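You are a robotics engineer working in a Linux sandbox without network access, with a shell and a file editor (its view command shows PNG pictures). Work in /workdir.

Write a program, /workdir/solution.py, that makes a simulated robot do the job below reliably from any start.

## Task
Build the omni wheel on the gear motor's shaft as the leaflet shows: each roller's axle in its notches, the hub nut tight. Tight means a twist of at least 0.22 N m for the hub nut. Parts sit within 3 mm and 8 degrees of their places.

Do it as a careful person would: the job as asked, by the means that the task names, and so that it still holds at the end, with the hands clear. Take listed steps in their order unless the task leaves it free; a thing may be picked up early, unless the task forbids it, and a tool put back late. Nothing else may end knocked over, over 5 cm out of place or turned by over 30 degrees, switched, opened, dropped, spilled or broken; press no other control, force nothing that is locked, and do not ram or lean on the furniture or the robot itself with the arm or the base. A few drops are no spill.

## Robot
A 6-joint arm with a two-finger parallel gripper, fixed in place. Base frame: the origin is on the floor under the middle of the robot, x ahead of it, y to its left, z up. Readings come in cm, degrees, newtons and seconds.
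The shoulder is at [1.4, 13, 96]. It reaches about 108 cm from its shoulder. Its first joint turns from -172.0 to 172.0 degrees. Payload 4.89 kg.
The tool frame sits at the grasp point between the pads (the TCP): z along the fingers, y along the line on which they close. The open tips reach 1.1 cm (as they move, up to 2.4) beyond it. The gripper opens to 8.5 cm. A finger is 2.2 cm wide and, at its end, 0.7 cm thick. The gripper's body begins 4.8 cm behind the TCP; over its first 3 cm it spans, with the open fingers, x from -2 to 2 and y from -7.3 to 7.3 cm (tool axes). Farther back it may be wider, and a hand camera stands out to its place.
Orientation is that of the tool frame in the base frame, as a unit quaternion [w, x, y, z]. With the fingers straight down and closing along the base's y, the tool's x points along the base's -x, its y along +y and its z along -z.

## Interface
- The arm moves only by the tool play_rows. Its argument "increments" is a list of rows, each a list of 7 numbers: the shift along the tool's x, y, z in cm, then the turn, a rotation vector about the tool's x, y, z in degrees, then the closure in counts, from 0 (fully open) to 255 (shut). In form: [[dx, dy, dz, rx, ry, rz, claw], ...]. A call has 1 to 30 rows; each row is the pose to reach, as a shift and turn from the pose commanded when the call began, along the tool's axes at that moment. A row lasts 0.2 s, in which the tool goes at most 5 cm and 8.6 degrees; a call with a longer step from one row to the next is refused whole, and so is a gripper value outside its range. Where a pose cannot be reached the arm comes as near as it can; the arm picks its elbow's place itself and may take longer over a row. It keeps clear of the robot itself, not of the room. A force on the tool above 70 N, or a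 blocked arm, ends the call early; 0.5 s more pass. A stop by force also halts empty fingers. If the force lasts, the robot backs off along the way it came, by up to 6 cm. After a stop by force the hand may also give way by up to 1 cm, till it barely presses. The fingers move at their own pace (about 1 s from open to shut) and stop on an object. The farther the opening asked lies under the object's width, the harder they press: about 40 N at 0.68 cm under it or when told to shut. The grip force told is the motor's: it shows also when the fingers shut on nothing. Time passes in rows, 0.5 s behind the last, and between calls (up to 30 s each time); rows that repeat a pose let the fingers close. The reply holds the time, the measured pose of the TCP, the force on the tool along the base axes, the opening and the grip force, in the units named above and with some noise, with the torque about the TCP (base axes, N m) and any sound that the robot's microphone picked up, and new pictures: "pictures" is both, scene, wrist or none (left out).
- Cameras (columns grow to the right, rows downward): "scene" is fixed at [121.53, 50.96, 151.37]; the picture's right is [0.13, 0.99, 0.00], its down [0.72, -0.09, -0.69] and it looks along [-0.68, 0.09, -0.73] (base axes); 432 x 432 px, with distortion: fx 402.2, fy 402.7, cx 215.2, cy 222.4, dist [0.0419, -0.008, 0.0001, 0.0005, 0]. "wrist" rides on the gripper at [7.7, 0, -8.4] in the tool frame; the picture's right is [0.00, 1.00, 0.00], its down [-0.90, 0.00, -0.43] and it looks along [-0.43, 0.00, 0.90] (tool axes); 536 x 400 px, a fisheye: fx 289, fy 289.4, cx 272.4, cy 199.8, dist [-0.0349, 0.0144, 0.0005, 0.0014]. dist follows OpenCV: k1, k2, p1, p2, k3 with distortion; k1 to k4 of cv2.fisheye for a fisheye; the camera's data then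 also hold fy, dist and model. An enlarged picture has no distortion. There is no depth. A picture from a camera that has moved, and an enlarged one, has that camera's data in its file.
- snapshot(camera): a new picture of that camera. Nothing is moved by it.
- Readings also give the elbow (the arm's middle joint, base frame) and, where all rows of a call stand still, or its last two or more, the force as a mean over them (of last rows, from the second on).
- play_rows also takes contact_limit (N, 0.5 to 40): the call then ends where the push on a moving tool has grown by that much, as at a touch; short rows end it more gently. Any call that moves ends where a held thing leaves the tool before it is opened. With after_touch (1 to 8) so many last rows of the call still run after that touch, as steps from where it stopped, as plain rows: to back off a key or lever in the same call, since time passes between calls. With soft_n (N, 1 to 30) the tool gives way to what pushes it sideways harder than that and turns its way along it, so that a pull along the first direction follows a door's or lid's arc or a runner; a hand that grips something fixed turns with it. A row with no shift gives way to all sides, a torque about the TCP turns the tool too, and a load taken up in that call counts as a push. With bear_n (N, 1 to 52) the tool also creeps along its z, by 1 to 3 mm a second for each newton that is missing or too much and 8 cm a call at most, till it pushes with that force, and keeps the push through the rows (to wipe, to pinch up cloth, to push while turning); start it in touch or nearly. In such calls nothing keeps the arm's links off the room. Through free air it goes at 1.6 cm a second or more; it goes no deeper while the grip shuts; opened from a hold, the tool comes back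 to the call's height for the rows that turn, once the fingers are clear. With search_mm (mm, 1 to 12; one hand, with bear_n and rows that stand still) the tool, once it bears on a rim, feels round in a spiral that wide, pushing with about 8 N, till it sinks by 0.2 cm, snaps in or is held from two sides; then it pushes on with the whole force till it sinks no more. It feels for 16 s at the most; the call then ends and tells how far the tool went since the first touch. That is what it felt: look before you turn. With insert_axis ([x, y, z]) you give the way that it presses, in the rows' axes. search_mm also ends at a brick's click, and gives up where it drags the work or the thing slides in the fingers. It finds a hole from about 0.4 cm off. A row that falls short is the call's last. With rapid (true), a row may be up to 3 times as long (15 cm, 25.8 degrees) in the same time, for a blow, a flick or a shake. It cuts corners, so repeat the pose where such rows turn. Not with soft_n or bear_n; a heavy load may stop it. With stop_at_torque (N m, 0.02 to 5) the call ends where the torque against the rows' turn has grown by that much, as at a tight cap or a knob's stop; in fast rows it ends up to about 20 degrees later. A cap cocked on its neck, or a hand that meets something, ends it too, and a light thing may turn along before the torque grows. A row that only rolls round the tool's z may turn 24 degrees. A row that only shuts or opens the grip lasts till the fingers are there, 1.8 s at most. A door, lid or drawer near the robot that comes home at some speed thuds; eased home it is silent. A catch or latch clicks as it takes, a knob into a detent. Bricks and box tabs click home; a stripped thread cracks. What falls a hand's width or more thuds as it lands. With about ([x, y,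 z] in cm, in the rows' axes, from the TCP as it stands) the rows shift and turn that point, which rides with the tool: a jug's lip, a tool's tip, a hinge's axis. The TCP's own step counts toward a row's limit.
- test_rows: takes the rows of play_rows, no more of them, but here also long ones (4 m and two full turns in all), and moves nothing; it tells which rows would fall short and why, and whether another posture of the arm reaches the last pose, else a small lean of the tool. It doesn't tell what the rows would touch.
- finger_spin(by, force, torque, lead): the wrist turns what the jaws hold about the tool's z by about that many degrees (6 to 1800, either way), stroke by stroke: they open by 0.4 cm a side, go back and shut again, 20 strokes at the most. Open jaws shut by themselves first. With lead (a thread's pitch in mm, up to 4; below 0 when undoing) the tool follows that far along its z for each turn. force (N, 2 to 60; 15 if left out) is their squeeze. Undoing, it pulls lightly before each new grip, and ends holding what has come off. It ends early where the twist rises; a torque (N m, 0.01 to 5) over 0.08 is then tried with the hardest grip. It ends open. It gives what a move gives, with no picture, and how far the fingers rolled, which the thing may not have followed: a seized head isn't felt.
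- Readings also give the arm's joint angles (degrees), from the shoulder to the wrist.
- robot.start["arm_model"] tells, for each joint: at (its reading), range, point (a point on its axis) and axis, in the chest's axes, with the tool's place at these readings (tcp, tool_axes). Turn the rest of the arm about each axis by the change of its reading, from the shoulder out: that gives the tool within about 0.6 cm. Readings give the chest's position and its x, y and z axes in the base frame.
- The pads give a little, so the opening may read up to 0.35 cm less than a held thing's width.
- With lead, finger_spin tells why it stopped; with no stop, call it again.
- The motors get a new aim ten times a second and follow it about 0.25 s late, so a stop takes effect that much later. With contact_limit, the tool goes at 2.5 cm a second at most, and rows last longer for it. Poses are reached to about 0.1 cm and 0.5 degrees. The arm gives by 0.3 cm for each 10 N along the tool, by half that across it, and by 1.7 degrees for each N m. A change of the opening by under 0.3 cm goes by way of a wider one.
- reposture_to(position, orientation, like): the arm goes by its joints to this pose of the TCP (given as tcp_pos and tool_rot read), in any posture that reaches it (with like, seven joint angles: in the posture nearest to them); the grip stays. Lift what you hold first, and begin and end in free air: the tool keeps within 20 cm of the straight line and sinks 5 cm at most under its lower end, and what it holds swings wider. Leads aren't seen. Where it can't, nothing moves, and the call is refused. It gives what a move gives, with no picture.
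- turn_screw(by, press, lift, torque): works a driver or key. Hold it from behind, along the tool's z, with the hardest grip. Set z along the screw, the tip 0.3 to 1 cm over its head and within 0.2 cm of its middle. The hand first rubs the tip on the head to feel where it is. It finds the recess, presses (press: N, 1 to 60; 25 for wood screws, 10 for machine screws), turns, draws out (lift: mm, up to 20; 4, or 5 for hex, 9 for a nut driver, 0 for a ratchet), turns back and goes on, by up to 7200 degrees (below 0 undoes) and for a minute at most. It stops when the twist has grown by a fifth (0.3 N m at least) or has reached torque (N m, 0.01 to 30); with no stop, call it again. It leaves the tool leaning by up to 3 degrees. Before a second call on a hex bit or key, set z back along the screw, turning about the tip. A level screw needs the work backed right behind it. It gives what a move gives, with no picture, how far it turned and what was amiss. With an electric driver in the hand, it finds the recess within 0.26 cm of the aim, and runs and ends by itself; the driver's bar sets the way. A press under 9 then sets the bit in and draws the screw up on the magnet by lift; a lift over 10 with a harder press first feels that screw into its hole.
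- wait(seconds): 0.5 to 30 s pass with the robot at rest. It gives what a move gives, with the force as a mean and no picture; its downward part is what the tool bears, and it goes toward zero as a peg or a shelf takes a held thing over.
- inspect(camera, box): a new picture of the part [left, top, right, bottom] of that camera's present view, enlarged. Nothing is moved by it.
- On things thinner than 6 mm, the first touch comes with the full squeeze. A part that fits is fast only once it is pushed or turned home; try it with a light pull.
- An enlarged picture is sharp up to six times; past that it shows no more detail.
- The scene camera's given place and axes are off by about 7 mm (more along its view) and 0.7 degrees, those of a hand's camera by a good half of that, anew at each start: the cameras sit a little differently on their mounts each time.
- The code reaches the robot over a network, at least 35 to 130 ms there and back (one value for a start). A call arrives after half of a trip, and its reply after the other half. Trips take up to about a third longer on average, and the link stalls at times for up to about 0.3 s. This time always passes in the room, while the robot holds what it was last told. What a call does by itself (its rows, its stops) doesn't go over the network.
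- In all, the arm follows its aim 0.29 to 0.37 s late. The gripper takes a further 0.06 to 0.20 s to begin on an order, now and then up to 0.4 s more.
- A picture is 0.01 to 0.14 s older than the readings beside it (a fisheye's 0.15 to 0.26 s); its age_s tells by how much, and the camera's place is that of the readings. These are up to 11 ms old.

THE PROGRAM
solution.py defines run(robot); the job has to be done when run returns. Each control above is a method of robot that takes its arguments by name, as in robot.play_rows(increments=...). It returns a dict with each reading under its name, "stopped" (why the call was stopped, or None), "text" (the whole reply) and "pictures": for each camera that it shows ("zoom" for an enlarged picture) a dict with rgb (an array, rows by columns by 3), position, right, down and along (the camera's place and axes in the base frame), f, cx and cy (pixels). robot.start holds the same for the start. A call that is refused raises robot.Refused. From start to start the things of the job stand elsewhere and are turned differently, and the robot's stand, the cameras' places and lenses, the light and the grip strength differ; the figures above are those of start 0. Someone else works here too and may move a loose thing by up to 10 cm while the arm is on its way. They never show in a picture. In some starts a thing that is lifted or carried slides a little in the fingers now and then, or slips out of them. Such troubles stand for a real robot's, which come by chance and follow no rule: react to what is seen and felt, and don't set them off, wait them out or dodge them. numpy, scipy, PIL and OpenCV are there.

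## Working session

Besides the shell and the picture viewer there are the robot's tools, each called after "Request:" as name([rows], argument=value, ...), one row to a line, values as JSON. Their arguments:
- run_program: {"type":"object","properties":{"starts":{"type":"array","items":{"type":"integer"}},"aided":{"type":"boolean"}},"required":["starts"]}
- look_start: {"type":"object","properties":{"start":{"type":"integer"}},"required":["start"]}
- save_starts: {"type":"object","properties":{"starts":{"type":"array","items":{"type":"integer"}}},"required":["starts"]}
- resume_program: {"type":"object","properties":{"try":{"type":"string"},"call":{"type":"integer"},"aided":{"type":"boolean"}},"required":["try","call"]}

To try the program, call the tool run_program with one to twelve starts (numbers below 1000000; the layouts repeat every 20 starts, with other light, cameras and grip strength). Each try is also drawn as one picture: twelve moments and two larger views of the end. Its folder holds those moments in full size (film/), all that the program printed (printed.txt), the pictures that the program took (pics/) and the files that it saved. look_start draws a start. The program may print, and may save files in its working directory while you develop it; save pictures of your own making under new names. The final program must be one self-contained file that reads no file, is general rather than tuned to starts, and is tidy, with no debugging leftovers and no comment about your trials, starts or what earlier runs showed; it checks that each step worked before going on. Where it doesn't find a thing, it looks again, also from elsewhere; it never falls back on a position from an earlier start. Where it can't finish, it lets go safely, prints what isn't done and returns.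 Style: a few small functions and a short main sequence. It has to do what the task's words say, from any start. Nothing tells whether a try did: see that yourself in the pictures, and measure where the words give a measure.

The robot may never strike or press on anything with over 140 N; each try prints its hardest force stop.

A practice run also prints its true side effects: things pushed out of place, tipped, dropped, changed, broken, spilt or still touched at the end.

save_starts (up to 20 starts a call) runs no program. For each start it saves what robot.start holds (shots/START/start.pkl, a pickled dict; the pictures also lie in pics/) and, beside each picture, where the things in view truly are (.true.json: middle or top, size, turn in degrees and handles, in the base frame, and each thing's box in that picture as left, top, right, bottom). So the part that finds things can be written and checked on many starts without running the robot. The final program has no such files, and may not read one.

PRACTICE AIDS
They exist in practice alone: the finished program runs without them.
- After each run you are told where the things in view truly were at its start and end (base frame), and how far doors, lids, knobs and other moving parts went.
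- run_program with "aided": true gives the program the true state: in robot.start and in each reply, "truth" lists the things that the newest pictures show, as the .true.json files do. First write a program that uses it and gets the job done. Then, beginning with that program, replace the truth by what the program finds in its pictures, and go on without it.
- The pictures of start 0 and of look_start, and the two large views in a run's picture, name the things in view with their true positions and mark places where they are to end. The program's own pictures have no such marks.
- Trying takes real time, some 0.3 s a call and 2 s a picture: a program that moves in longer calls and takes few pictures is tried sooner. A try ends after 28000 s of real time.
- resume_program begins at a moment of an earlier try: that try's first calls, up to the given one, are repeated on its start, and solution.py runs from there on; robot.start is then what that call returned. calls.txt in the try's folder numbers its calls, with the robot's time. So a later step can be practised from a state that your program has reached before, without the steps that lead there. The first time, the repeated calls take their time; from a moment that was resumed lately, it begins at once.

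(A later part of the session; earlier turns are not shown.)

Request:
run_program(starts=[137,142,144,146,151,152,153,159,157,140,148,155])

```text
start 137: the program ran to its end; ended at 835 s after 424 calls; force stops 0; side effects: none; picture: runs/032_start137/film.png
truly, at the start (base frame, cm): notched hub middle [80.6, 14.6, 75.5], turned -56.0 degrees; hub cover middle [109.3, -23.9, 74.9], turned -45.0 degrees; roller middle [66.7, 9.4, 75.3], turned 36.0 degrees; roller middle [56.2, 6.7, 75.3], turned 44.0 degrees; roller middle [69.2, -10.1, 75.3], turned 37.0 degrees; roller middle [80.9, -7.5, 75.9], turned -49.0 degrees; roller middle [92.6, 1.1, 75.9], turned -113.0 degrees; roller middle [90.8, -25.0, 75.3], turned 44.0 degrees; hub nut middle [102.4, -7.8, 74.8], turned 42.0 degrees
truly, at the end (base frame, cm): notched hub middle [88.3, -0.8, 83.1], turned -106.0 degrees; hub cover middle [88.3, -0.8, 83.7], turned -46.0 degrees; roller middle [82.5, -2.2, 82.4], turned -166.0 degrees; roller middle [94.1, 0.6, 82.4], turned 14.0 degrees; roller middle [86.6, -6.6, 82.4], turned 74.0 degrees; roller middle [84.1, 3.5, 82.4], turned -46.0 degrees; roller middle [89.9, 4.9, 82.4], turned -106.0 degrees; roller middle [92.4, -5.1, 82.4], turned 134.0 degrees; hub nut middle [88.2, -0.8, 85.5], turned -16.0 degrees; roller board middle [75.3, -8.1, 74.5], turned -45.0 degrees; leaflet middle [109.4, 19.1, 87.3], turned -54.0 degrees; laser scanner middle [68.8, 27.1, 75.9], turned -45.0 degrees; thumb nut middle [61.7, 21.4, 74.8], turned -135.0 degrees
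Done: the wheel is built and its nut is tight.

start 142: the program ran to its end; ended at 883 s after 464 calls; force stops 0; side effects: none; picture: runs/032_start142/film.png
truly, at the start (base frame, cm): notched hub middle [22.9, 67.1, 75.5], turned 25.0 degrees; hub cover middle [72.5, 58.9, 74.9], turned -116.0 degrees; roller middle [24.9, 43.9, 76.1], turned 75.0 degrees; roller middle [46.3, 58.2, 75.9], turned -163.0 degrees; roller middle [55.1, 66.4, 75.3], turned 130.0 degrees; roller middle [38.2, 62.2, 75.9], turned -71.0 degrees; roller middle [48.2, 43.7, 76.1], turned -76.0 degrees; roller middle [37.0, 70.1, 75.3], turned -142.0 degrees; hub nut middle [55.9, 57.1, 74.8], turned 68.0 degrees; thumb nut middle [8.5, 52.8, 74.8], turned -90.0 degrees; thumb nut middle [8.5, 46.8, 74.8], turned -90.0 degrees; thumb nut middle [8.5, 58.8, 74.8], turned -90.0 degrees; stop cap middle [-0.5, 52.8, 75.2], turned 0.0 degrees; laser scanner middle [9.5, 67.8, 75.9], turned 0.0 degrees; stereo camera middle [-1.5, 46.3, 75.3], turned 0.0 degrees; camera mast middle [-13.2, 47.3, 79.9], turned 0.0 degrees
truly, at the end (base frame, cm): notched hub middle [43.0, 61.8, 83.1], turned 1.0 degrees; hub cover middle [43.0, 61.8, 83.7], turned -119.0 degrees; roller middle [45.9, 67.0, 82.4], turned 61.0 degrees; roller middle [46.0, 56.7, 82.4], turned 121.0 degrees; roller middle [48.9, 61.8, 82.4], turned -179.0 degrees; roller middle [40.0, 66.9, 82.4], turned -59.0 degrees; roller middle [40.1, 56.6, 82.4], turned -118.0 degrees; roller middle [37.0, 61.7, 82.4], turned -179.0 degrees; hub nut middle [43.0, 61.8, 85.5], turned 88.0 degrees; roller board middle [37.4, 47.1, 74.5], turned 0.0 degrees; leaflet middle [47.8, 91.0, 87.3], turned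 -4.0 degrees; laser scanner middle [9.5, 67.8, 75.9], turned 0.0 degrees; thumb nut middle [8.5, 58.8, 74.8], turned -90.0 degrees
Setback: the fingers missed the hub.
Done: the wheel is built and its nut is tight.

start 144: the program ran to its end; ended at 881 s after 463 calls; force stops 0; side effects: none; picture: runs/032_start144/film.png
truly, at the start (base frame, cm): notched hub middle [32.1, 64.8, 75.5], turned -178.0 degrees; hub cover middle [72.0, 69.5, 74.9], turned -87.0 degrees; roller middle [24.9, 48.2, 75.3], turned -42.0 degrees; roller middle [44.2, 66.3, 75.3], turned -51.0 degrees; roller middle [47.3, 57.6, 75.7], turned 76.0 degrees; roller middle [64.5, 62.8, 75.4], turned -175.0 degrees; roller middle [58.4, 71.1, 75.3], turned -118.0 degrees; roller middle [71.9, 50.9, 75.3], turned 89.0 degrees; hub nut middle [84.4, 52.6, 74.8], turned 5.0 degrees; roller board middle [49.0, 47.5, 74.5], turned 0.0 degrees
truly, at the end (base frame, cm): notched hub middle [53.0, 61.8, 83.1], turned 120.0 degrees; hub cover middle [53.0, 61.8, 83.7], turned -60.0 degrees; roller middle [50.0, 56.6, 82.4], turned -120.0 degrees; roller middle [58.9, 61.8, 82.4], turned 0.0 degrees; roller middle [50.0, 67.0, 82.4], turned 120.0 degrees; roller middle [56.0, 56.7, 82.4], turned -60.0 degrees; roller middle [47.0, 61.8, 82.4], turned -180.0 degrees; roller middle [56.0, 67.1, 82.4], turned 60.0 degrees; hub nut middle [53.0, 61.8, 85.5], turned 1.0 degrees; roller board middle [49.0, 47.5, 74.5], turned 0.0 degrees; leaflet middle [45.8, 90.2, 87.3], turned 7.0 degrees; laser scanner middle [19.5, 67.8, 75.9], turned 0.0 degrees; thumb nut middle [18.5, 58.8, 74.8], turned -90.0 degrees
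Done: the wheel is built and its nut is tight.

start 146: the program ran to its end; ended at 931 s after 467 calls; force stops 0; side effects: none; picture: runs/032_start146/film.png
truly, at the start (base frame, cm): notched hub middle [69.1, 28.5, 75.5], turned 86.0 degrees; hub cover middle [97.2, 0.6, 74.9], turned -177.0 degrees; roller middle [52.0, 23.9, 75.3], turned -49.0 degrees; roller middle [76.6, 10.3, 75.9], turned -60.0 degrees; roller middle [52.1, 19.9, 75.3], turned -29.0 degrees; roller middle [61.1, 9.7, 76.2], turned -81.0 degrees; roller middle [79.4, 2.8, 75.5], turned 134.0 degrees; roller middle [88.9, -13.2, 75.3], turned -57.0 degrees; hub nut middle [91.5, 15.5, 74.8], turned 102.0 degrees; camera mast middle [31.2, 42.8, 79.9], turned -45.0 degrees; antenna middle [27.4, 46.5, 79.2], turned -135.0 degrees; long spacer middle [21.1, 52.9, 77.3], turned -45.0 degrees; stereo camera middle [38.7, 33.8, 75.3], turned -45.0 degrees; stop cap middle [44.0, 37.7, 75.2], turned -45.0 degrees; long spacer middle [17.9, 56.1, 77.3], turned -45.0 degrees; peg board middle [19.8, 54.1, 75.1], turned -45.0 degrees
truly, at the end (base frame, cm): notched hub middle [81.2, 13.3, 83.1], turned 74.0 degrees; hub cover middle [81.2, 13.3, 83.7], turned -166.0 degrees; roller middle [75.4, 11.9, 82.4], turned -166.0 degrees; roller middle [77.1, 17.6, 82.4], turned -46.0 degrees; roller middle [87.0, 14.7, 82.4], turned -167.0 degrees; roller middle [82.8, 19.1, 82.4], turned -106.0 degrees; roller middle [79.6, 7.6, 82.4], turned 74.0 degrees; roller middle [85.3, 9.0, 82.4], turned -46.0 degrees; hub nut middle [81.2, 13.3, 85.5], turned 52.0 degrees; roller board middle [69.5, 5.1, 74.5], turned -45.0 degrees; leaflet middle [100.9, 37.2, 87.3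], turned -43.0 degrees; laser scanner middle [61.7, 41.2, 75.9], turned -45.0 degrees
Done: the wheel is built and its nut is tight.

start 151: the program ran to its end; ended at 823 s after 412 calls; force stops 0; side effects: none; picture: runs/032_start151/film.png
truly, at the start (base frame, cm): notched hub middle [32.4, 62.7, 75.5], turned 92.0 degrees; hub cover middle [68.8, 63.1, 74.9], turned -64.0 degrees; roller middle [25.0, 45.9, 75.3], turned -74.0 degrees; roller middle [40.0, 47.5, 76.1], turned 0.0 degrees; roller middle [47.4, 62.1, 75.8], turned -93.0 degrees; roller middle [51.3, 55.3, 75.5], turned -15.0 degrees; roller middle [76.1, 45.5, 75.3], turned 43.0 degrees; roller middle [48.1, 44.2, 76.1], turned 167.0 degrees; hub nut middle [90.1, 60.3, 74.8], turned 158.0 degrees; thumb nut middle [18.5, 46.8, 74.8], turned -90.0 degrees; thumb nut middle [18.5, 52.8, 74.8], turned -90.0 degrees; stereo camera middle [8.5, 46.3, 75.3], turned 0.0 degrees; stop cap middle [9.5, 52.8, 75.2], turned 0.0 degrees; thumb nut middle [18.5, 58.8, 74.8], turned -90.0 degrees; camera mast middle [-3.2, 47.3, 79.9], turned 0.0 degrees; laser scanner middle [19.5, 67.8, 75.9], turned 0.0 degrees
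truly, at the end (base frame, cm): notched hub middle [53.0, 61.8, 83.1], turned 60.0 degrees; hub cover middle [53.0, 61.8, 83.7], turned -60.0 degrees; roller middle [50.0, 56.6, 82.4], turned -120.0 degrees; roller middle [47.0, 61.8, 82.4], turned 0.0 degrees; roller middle [50.0, 66.9, 82.4], turned -59.0 degrees; roller middle [56.1, 56.6, 82.4], turned -60.0 degrees; roller middle [59.1, 61.8, 82.4], turned -180.0 degrees; roller middle [55.9, 67.0, 82.4], turned 60.0 degrees; hub nut middle [53.0, 61.8, 85.5], turned 127.0 degrees; roller board middle [49.0, 47.5, 74.5], turned 0.0 degrees; leaflet middle [43.9, 90.3, 87.3], turned 18.0 degrees; laser scanner middle [19.5, 67.8, 75.9], turned 0.0 degrees; thumb nut middle [18.5, 58.8, 74.8], turned -90.0 degrees
Done: the wheel is built and its nut is tight.

start 152: the program ran to its end; ended at 837 s after 420 calls; force stops 0; side effects: none; picture: runs/032_start152/film.png
truly, at the start (base frame, cm): notched hub middle [36.4, 71.5, 75.5], turned 86.0 degrees; hub cover middle [75.9, 68.4, 74.9], turned 94.0 degrees; roller middle [60.1, 74.0, 75.3], turned 125.0 degrees; roller middle [37.9, 58.2, 75.3], turned -95.0 degrees; roller middle [49.3, 59.5, 75.3], turned 48.0 degrees; roller middle [57.5, 60.3, 75.3], turned -103.0 degrees; roller middle [57.9, 51.2, 76.1], turned 0.0 degrees; roller middle [45.8, 47.1, 76.0], turned 179.0 degrees; hub nut middle [49.0, 77.7, 74.8], turned -86.0 degrees; thumb nut middle [18.5, 51.8, 74.8], turned -90.0 degrees; thumb nut middle [18.5, 57.8, 74.8], turned -90.0 degrees; thumb nut middle [18.5, 63.8, 74.8], turned -90.0 degrees; stereo camera middle [8.5, 51.3, 75.3], turned 0.0 degrees; stop cap middle [9.5, 57.8, 75.2], turned 0.0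 degrees; roller board middle [48.9, 51.3, 74.5], turned 0.0 degrees; laser scanner middle [19.5, 72.8, 75.9], turned 0.0 degrees
truly, at the end (base frame, cm): notched hub middle [53.0, 66.8, 83.1], turned 62.0 degrees; hub cover middle [53.0, 66.8, 83.7], turned 122.0 degrees; roller middle [56.1, 61.7, 82.4], turned 122.0 degrees; roller middle [47.0, 66.6, 82.4], turned 2.0 degrees; roller middle [59.0, 66.9, 82.4], turned 1.0 degrees; roller middle [49.8, 71.9, 82.4], turned -58.0 degrees; roller middle [50.1, 61.5, 82.4], turned -118.0 degrees; roller middle [55.8, 72.0, 82.4], turned 62.0 degrees; hub nut middle [53.0, 66.8, 85.5], turned -11.0 degrees; roller board middle [48.9, 51.3, 74.5], turned 0.0 degrees; leaflet middle [55.4, 96.1, 87.3], turned 16.0 degrees; laser scanner middle [19.5, 72.8, 75.9], turned 0.0 degrees; thumb nut middle [18.5, 63.8, 74.8], turned -90.0 degrees
Done: the wheel is built and its nut is tight.

start 153: the program ran to its end; ended at 838 s after 417 calls; force stops 0; side effects: none; picture: runs/032_start153/film.png
truly, at the start (base frame, cm): notched hub middle [72.4, -38.2, 75.5], turned 93.0 degrees; hub cover middle [45.9, -73.4, 74.9], turned 50.0 degrees; roller middle [54.2, -47.9, 75.9], turned 93.0 degrees; roller middle [55.7, -24.6, 75.3], turned -18.0 degrees; roller middle [51.5, -26.8, 75.3], turned -90.0 degrees; roller middle [52.4, -58.6, 75.3], turned -98.0 degrees; roller middle [60.2, -54.9, 75.9], turned 158.0 degrees; roller middle [43.6, -49.9, 76.1], turned 49.0 degrees; hub nut middle [32.1, -69.1, 74.8], turned -20.0 degrees; roller board middle [52.1, -35.8, 74.5], turned -135.0 degrees
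truly, at the end (base frame, cm): notched hub middle [59.3, -49.4, 83.1], turned 104.0 degrees; hub cover middle [59.3, -49.4, 83.7], turned 44.0 degrees; roller middle [53.5, -47.7, 82.4], turned -16.0 degrees; roller middle [63.6, -45.2, 82.4], turned 44.0 degrees; roller middle [57.8, -43.6, 82.4], turned -76.0 degrees; roller middle [60.8, -55.2, 82.4], turned -76.0 degrees; roller middle [54.9, -53.6, 82.4], turned -136.0 degrees; roller middle [65.0, -51.0, 82.4], turned -16.0 degrees; hub nut middle [59.3, -49.4, 85.5], turned -19.0 degrees; roller board middle [52.1, -35.8, 74.5], turned -135.0 degrees; leaflet middle [81.9, -71.5, 87.3], turned -121.0 degrees; laser scanner middle [87.2, -29.9, 75.9], turned -135.0 degrees; thumb nut middle [81.5, -22.8, 74.8], turned 135.0 degrees
Done: the wheel is built and its nut is tight.

start 159: the program ran to its end; ended at 808 s after 399 calls; force stops 0; side effects: none; picture: runs/032_start159/film.png
truly, at the start (base frame, cm): notched hub middle [32.5, 69.5, 75.5], turned -88.0 degrees; hub cover middle [73.6, 66.6, 74.9], turned -46.0 degrees; roller middle [26.4, 62.1, 75.3], turned -90.0 degrees; roller middle [45.7, 54.5, 76.1], turned 71.0 degrees; roller middle [50.7, 72.9, 75.6], turned -163.0 degrees; roller middle [20.2, 53.3, 75.5], turned 89.0 degrees; roller middle [58.6, 66.9, 75.3], turned 87.0 degrees; roller middle [63.1, 47.8, 75.3], turned -45.0 degrees; hub nut middle [68.0, 49.3, 74.8], turned -52.0 degrees; camera mast middle [-8.2, 52.3, 79.9], turned 0.0 degrees; stereo camera middle [3.5, 51.3, 75.3], turned 0.0 degrees; antenna middle [-13.5, 52.3, 79.2], turned -90.0 degrees; stop cap middle [4.5, 57.8, 75.2], turned 0.0 degrees; thumb nut middle [13.5, 51.8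, 74.8], turned -90.0 degrees; thumb nut middle [13.5, 57.8, 74.8], turned -90.0 degrees; thumb nut middle [13.5, 63.8, 74.8], turned -90.0 degrees
truly, at the end (base frame, cm): notched hub middle [48.0, 66.8, 83.1], turned -59.0 degrees; hub cover middle [48.0, 66.8, 83.7], turned -59.0 degrees; roller middle [45.2, 61.5, 82.4], turned -119.0 degrees; roller middle [51.1, 61.7, 82.4], turned 123.0 degrees; roller middle [42.1, 66.6, 82.4], turned -179.0 degrees; roller middle [50.8, 72.1, 82.4], turned 61.0 degrees; roller middle [54.0, 66.9, 82.4], turned -179.0 degrees; roller middle [44.8, 71.8, 82.4], turned -59.0 degrees; hub nut middle [48.0, 66.8, 85.5], turned -64.0 degrees; roller board middle [40.2, 52.3, 74.5], turned -4.0 degrees; leaflet middle [37.3, 94.3, 87.3], turned 6.0 degrees; laser scanner middle [14.5, 72.8, 75.9], turned 0.0 degrees; thumb nut middle [13.5, 63.8, 74.8], turned -90.0 degrees
Done: the wheel is built and its nut is tight.

start 157: the program ran to its end; ended at 833 s after 416 calls; force stops 0; side effects: none; picture: runs/032_start157/film.png
truly, at the start (base frame, cm): notched hub middle [80.6, 14.6, 75.5], turned -56.0 degrees; hub cover middle [109.3, -23.9, 74.9], turned -45.0 degrees; roller middle [66.7, 9.4, 75.3], turned 36.0 degrees; roller middle [56.2, 6.7, 75.3], turned 44.0 degrees; roller middle [69.2, -10.1, 75.3], turned 37.0 degrees; roller middle [80.9, -7.5, 75.9], turned -49.0 degrees; roller middle [92.6, 1.1, 75.9], turned -113.0 degrees; roller middle [90.8, -25.0, 75.3], turned 44.0 degrees; hub nut middle [102.4, -7.8, 74.8], turned 42.0 degrees; thumb nut middle [57.5, 17.2, 74.8], turned -135.0 degrees; thumb nut middle [61.7, 21.4, 74.8], turned -135.0 degrees; thumb nut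 middle [53.2, 13.0, 74.8], turned -135.0 degrees; laser scanner middle [68.8, 27.1, 75.9], turned -45.0 degrees; stop cap middle [51.1, 23.6, 75.2], turned -45.0 degrees; stereo camera middle [45.8, 19.7, 75.3], turned -45.0 degrees; camera mast middle [38.2, 28.6, 79.9], turned -45.0 degrees
truly, at the end (base frame, cm): notched hub middle [88.2, -0.8, 83.1], turned -102.0 degrees; hub cover middle [88.2, -0.8, 83.7], turned -41.0 degrees; roller middle [87.0, -6.7, 82.4], turned -102.0 degrees; roller middle [94.0, 1.0, 82.4], turned 18.0 degrees; roller middle [82.6, -2.7, 82.4], turned 18.0 degrees; roller middle [83.8, 3.1, 82.4], turned -42.0 degrees; roller middle [89.5, 5.1, 82.4], turned -102.0 degrees; roller middle [92.7, -4.8, 82.4], turned 138.0 degrees; hub nut middle [88.2, -0.8, 85.5], turned -19.0 degrees; roller board middle [75.3, -8.1, 74.5], turned -45.0 degrees; leaflet middle [109.4, 19.1, 87.3], turned -54.0 degrees; laser scanner middle [68.8, 27.1, 75.9], turned -45.0 degrees; thumb nut middle [61.7, 21.4, 74.8], turned -135.0 degrees
Done: the wheel is built and its nut is tight.

start 140: the program ran to its end; ended at 793 s after 423 calls; force stops 0; side effects: none; picture: runs/032_start140/film.png
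truly, at the start (base frame, cm): notched hub middle [37.0, 71.1, 75.5], turned -128.0 degrees; hub cover middle [72.7, 74.7, 74.9], turned -103.0 degrees; roller middle [52.5, 59.0, 75.3], turned -148.0 degrees; roller middle [43.8, 48.7, 76.1], turned -30.0 degrees; roller middle [27.2, 52.4, 75.3], turned -21.0 degrees; roller middle [75.6, 62.0, 75.3], turned -54.0 degrees; roller middle [56.7, 74.0, 75.3], turned -42.0 degrees; roller middle [85.2, 51.3, 75.3], turned 52.0 degrees; hub nut middle [72.1, 47.1, 74.8], turned -109.0 degrees; thumb nut middle [18.5, 51.8, 74.8], turned -90.0 degrees; thumb nut middle [18.5, 57.8, 74.8], turned -90.0 degrees; thumb nut middle [18.5, 63.8, 74.8], turned -90.0 degrees; stop cap middle [9.5, 57.8, 75.2], turned 0.0 degrees; stereo camera middle [8.5, 51.3, 75.3], turned 0.0 degrees; camera mast middle [-3.2, 52.3, 79.9], turned 0.0 degrees; laser scanner middle [19.5, 72.8, 75.9], turned 0.0 degrees
truly, at the end (base frame, cm): notched hub middle [53.0, 66.8, 83.1], turned 179.0 degrees; hub cover middle [53.0, 66.8, 83.7], turned -121.0 degrees; roller middle [50.1, 72.1, 82.4], turned 119.0 degrees; roller middle [49.8, 61.7, 82.4], turned -121.0 degrees; roller middle [59.0, 66.6, 82.4], turned -1.0 degrees; roller middle [56.1, 71.9, 82.4], turned -122.0 degrees; roller middle [47.0, 66.9, 82.4], turned -1.0 degrees; roller middle [55.9, 61.5, 82.4], turned 118.0 degrees; hub nut middle [53.0, 66.8, 85.5], turned -146.0 degrees; roller board middle [49.6, 52.2, 74.5], turned 4.0 degrees; leaflet middle [54.5, 98.0, 87.3], turned 10.0 degrees; laser scanner middle [19.5, 72.8, 75.9], turned 0.0 degrees; thumb nut middle [18.5, 63.8, 74.8], turned -90.0 degrees
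Setback: the fingers missed the nut.
Done: the wheel is built and its nut is tight.

start 148: the program ran to its end; ended at 1007 s after 518 calls; force stops 0; side effects: none; picture: runs/032_start148/film.png
truly, at the start (base frame, cm): notched hub middle [38.0, 68.6, 75.5], turned -86.0 degrees; hub cover middle [76.7, 64.0, 74.9], turned 171.0 degrees; roller middle [32.6, 52.6, 75.3], turned 155.0 degrees; roller middle [58.0, 45.2, 76.1], turned 34.0 degrees; roller middle [50.8, 59.2, 75.4], turned 83.0 degrees; roller middle [42.9, 49.9, 76.2], turned -142.0 degrees; roller middle [60.9, 56.8, 75.9], turned -86.0 degrees; roller middle [91.9, 56.2, 75.3], turned 109.0 degrees; hub nut middle [57.0, 74.8, 74.8], turned -29.0 degrees
truly, at the end (base frame, cm): notched hub middle [58.0, 61.8, 83.1], turned -122.0 degrees; hub cover middle [58.0, 61.8, 83.7], turned 178.0 degrees; roller middle [60.8, 56.5, 82.4], turned 118.0 degrees; roller middle [54.9, 56.6, 82.4], turned -122.0 degrees; roller middle [52.0, 62.0, 82.4], turned 179.0 degrees; roller middle [64.0, 61.6, 82.4], turned 178.0 degrees; roller middle [55.2, 67.1, 82.4], turned 118.0 degrees; roller middle [61.1, 66.9, 82.4], turned 58.0 degrees; hub nut middle [58.0, 61.8, 85.5], turned -58.0 degrees; roller board middle [57.7, 48.4, 74.5], turned 2.0 degrees; leaflet middle [60.6, 90.9, 87.3], turned 5.0 degrees; laser scanner middle [24.5, 67.8, 75.9], turned 0.0 degrees; thumb nut middle [23.5, 58.8, 74.8], turned -90.0 degrees
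Setback: the arm was stopped: stopped in row 2: the held thing left the tool.
Setback: the arm was stopped: stopped in row 1: the held thing left the tool.
Done: the wheel is built and its nut is tight.

start 155: the program ran to its end; ended at 826 s after 412 calls; force stops 0; side effects: none; picture: runs/032_start155/film.png
truly, at the start (base frame, cm): notched hub middle [73.1, 18.0, 75.5], turned -30.0 degrees; hub cover middle [106.4, -17.0, 74.9], turned 123.0 degrees; roller middle [76.1, 1.1, 75.3], turned 6.0 degrees; roller middle [57.1, 0.1, 75.3], turned -132.0 degrees; roller middle [85.9, 6.4, 75.9], turned -128.0 degrees; roller middle [82.0, -16.9, 76.1], turned 135.0 degrees; roller middle [76.9, -9.9, 76.1], turned -45.0 degrees; roller middle [65.5, 9.4, 75.3], turned -151.0 degrees; hub nut middle [92.0, -10.4, 74.8], turned -57.0 degrees; top deck middle [53.5, 41.0, 76.7], turned -45.0 degrees; camera mast middle [34.7, 32.2, 79.9], turned -45.0 degrees; stop cap middle [47.6, 27.1, 75.2], turned -45.0 degrees; laser scanner middle [65.3, 30.6, 75.9], turned -45.0 degrees; thumb nut middle [58.2, 25.0, 74.8], turned -135.0 degrees; thumb nut middle [54.0, 20.7, 74.8], turned -135.0 degrees; stereo camera middle [42.3, 23.2, 75.3], turned -45.0 degrees
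truly, at the end (base frame, cm): notched hub middle [84.7, 2.7, 83.1], turned -45.0 degrees; hub cover middle [84.7, 2.7, 83.7], turned 135.0 degrees; roller middle [80.5, 7.0, 82.4], turned -45.0 degrees; roller middle [78.9, 1.1, 82.4], turned -165.0 degrees; roller middle [86.2, 8.5, 82.4], turned -105.0 degrees; roller middle [90.5, 4.3, 82.4], turned 15.0 degrees; roller middle [83.2, -3.1, 82.4], turned -105.0 degrees; roller middle [88.9, -1.6, 82.4], turned -45.0 degrees; hub nut middle [84.7, 2.7, 85.5], turned -97.0 degrees; roller board middle [70.6, -3.7, 74.5], turned -45.0 degrees; leaflet middle [110.3, 14.0, 87.3], turned -53.0 degrees; laser scanner middle [65.3, 30.6, 75.9], turned -45.0 degrees; thumb nut middle [58.2, 25.0, 74.8], turned -135.0 degrees
Done: the wheel is built and its nut is tight.
```

```bash
cd /workdir && for d in runs/032_start*; do echo "== $d"; grep -i "finger_spin" $d/calls.txt | tail -3 | cut -c1-260; done; ls runs/032_start148
```

```text
== runs/032_start137
405 774.3 s finger_spin
409 803.2 s finger_spin
413 820.6 s finger_spin
== runs/032_start140
404 734.0 s finger_spin
408 763.7 s finger_spin
412 779.4 s finger_spin
== runs/032_start142
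445 821.2 s finger_spin
449 851.0 s finger_spin
453 868.2 s finger_spin
== runs/032_start144
444 817.9 s finger_spin
448 848.3 s finger_spin
452 865.6 s finger_spin
== runs/032_start146
448 869.9 s finger_spin
452 898.4 s finger_spin
456 915.8 s finger_spin
== runs/032_start148
499 945.0 s finger_spin
503 974.7 s finger_spin
507 992.6 s finger_spin
== runs/032_start151
393 759.2 s finger_spin
397 789.8 s finger_spin
401 807.6 s finger_spin
== runs/032_start152
401 767.0 s finger_spin
405 804.1 s finger_spin
409 820.9 s finger_spin
== runs/032_start153
398 767.4 s finger_spin
402 804.0 s finger_spin
406 821.2 s finger_spin
== runs/032_start155
393 763.9 s finger_spin
397 793.9 s finger_spin
401 810.6 s finger_spin
== runs/032_start157
397 769.7 s finger_spin
401 800.8 s finger_spin
405 817.9 s finger_spin
== runs/032_start159
380 745.9 s finger_spin
384 776.8 s finger_spin
388 793.6 s finger_spin
calls.txt
film
film.png
pics
printed.txt
solution.py
```

View /workdir/runs/032_start148/film.png

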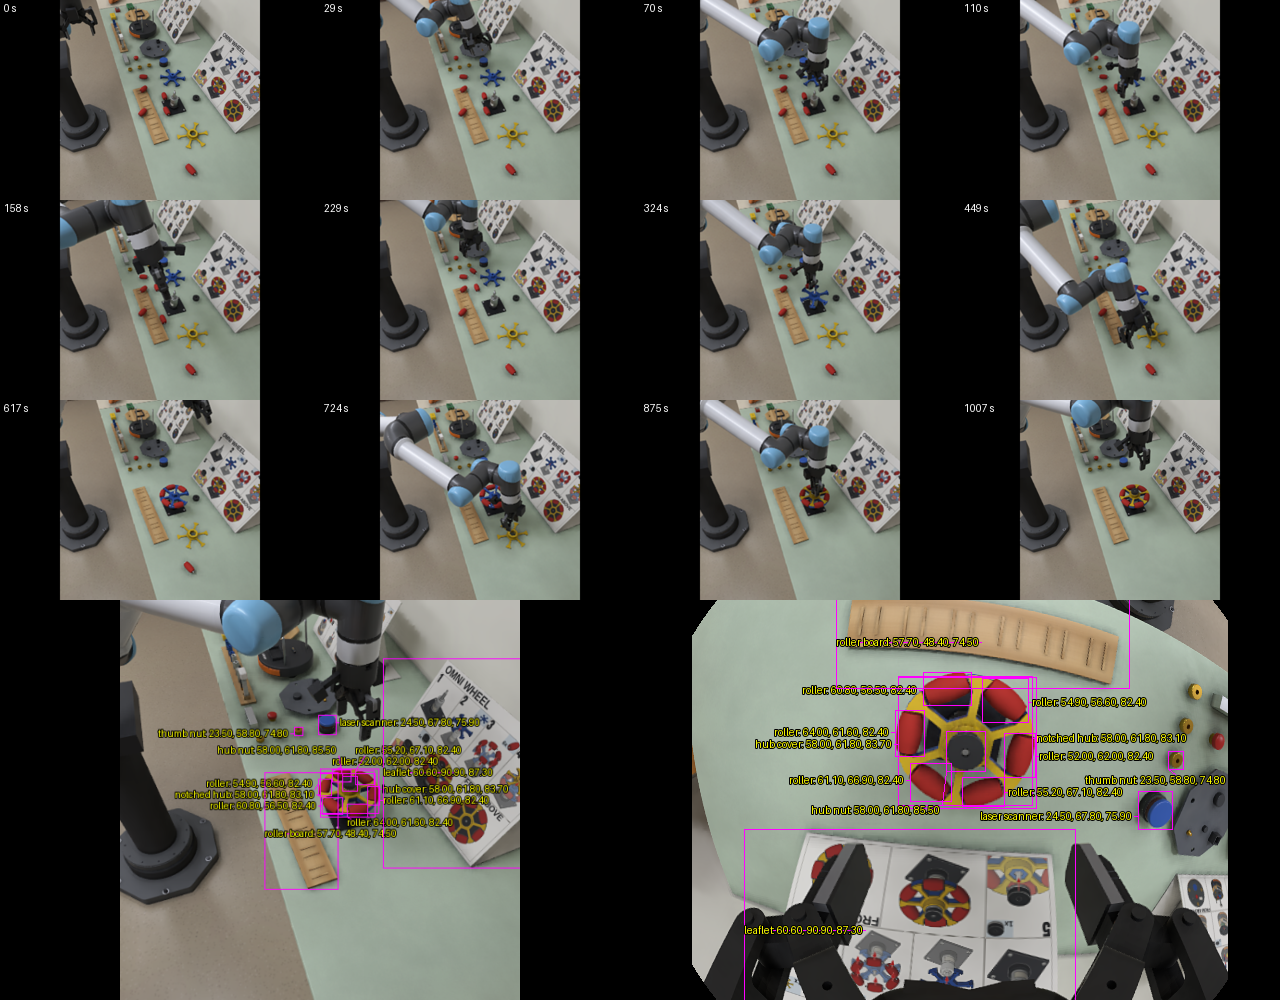

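```bash
cd /workdir; cmp solution.py sol_final_v3.py && echo same
```

```text
same
```

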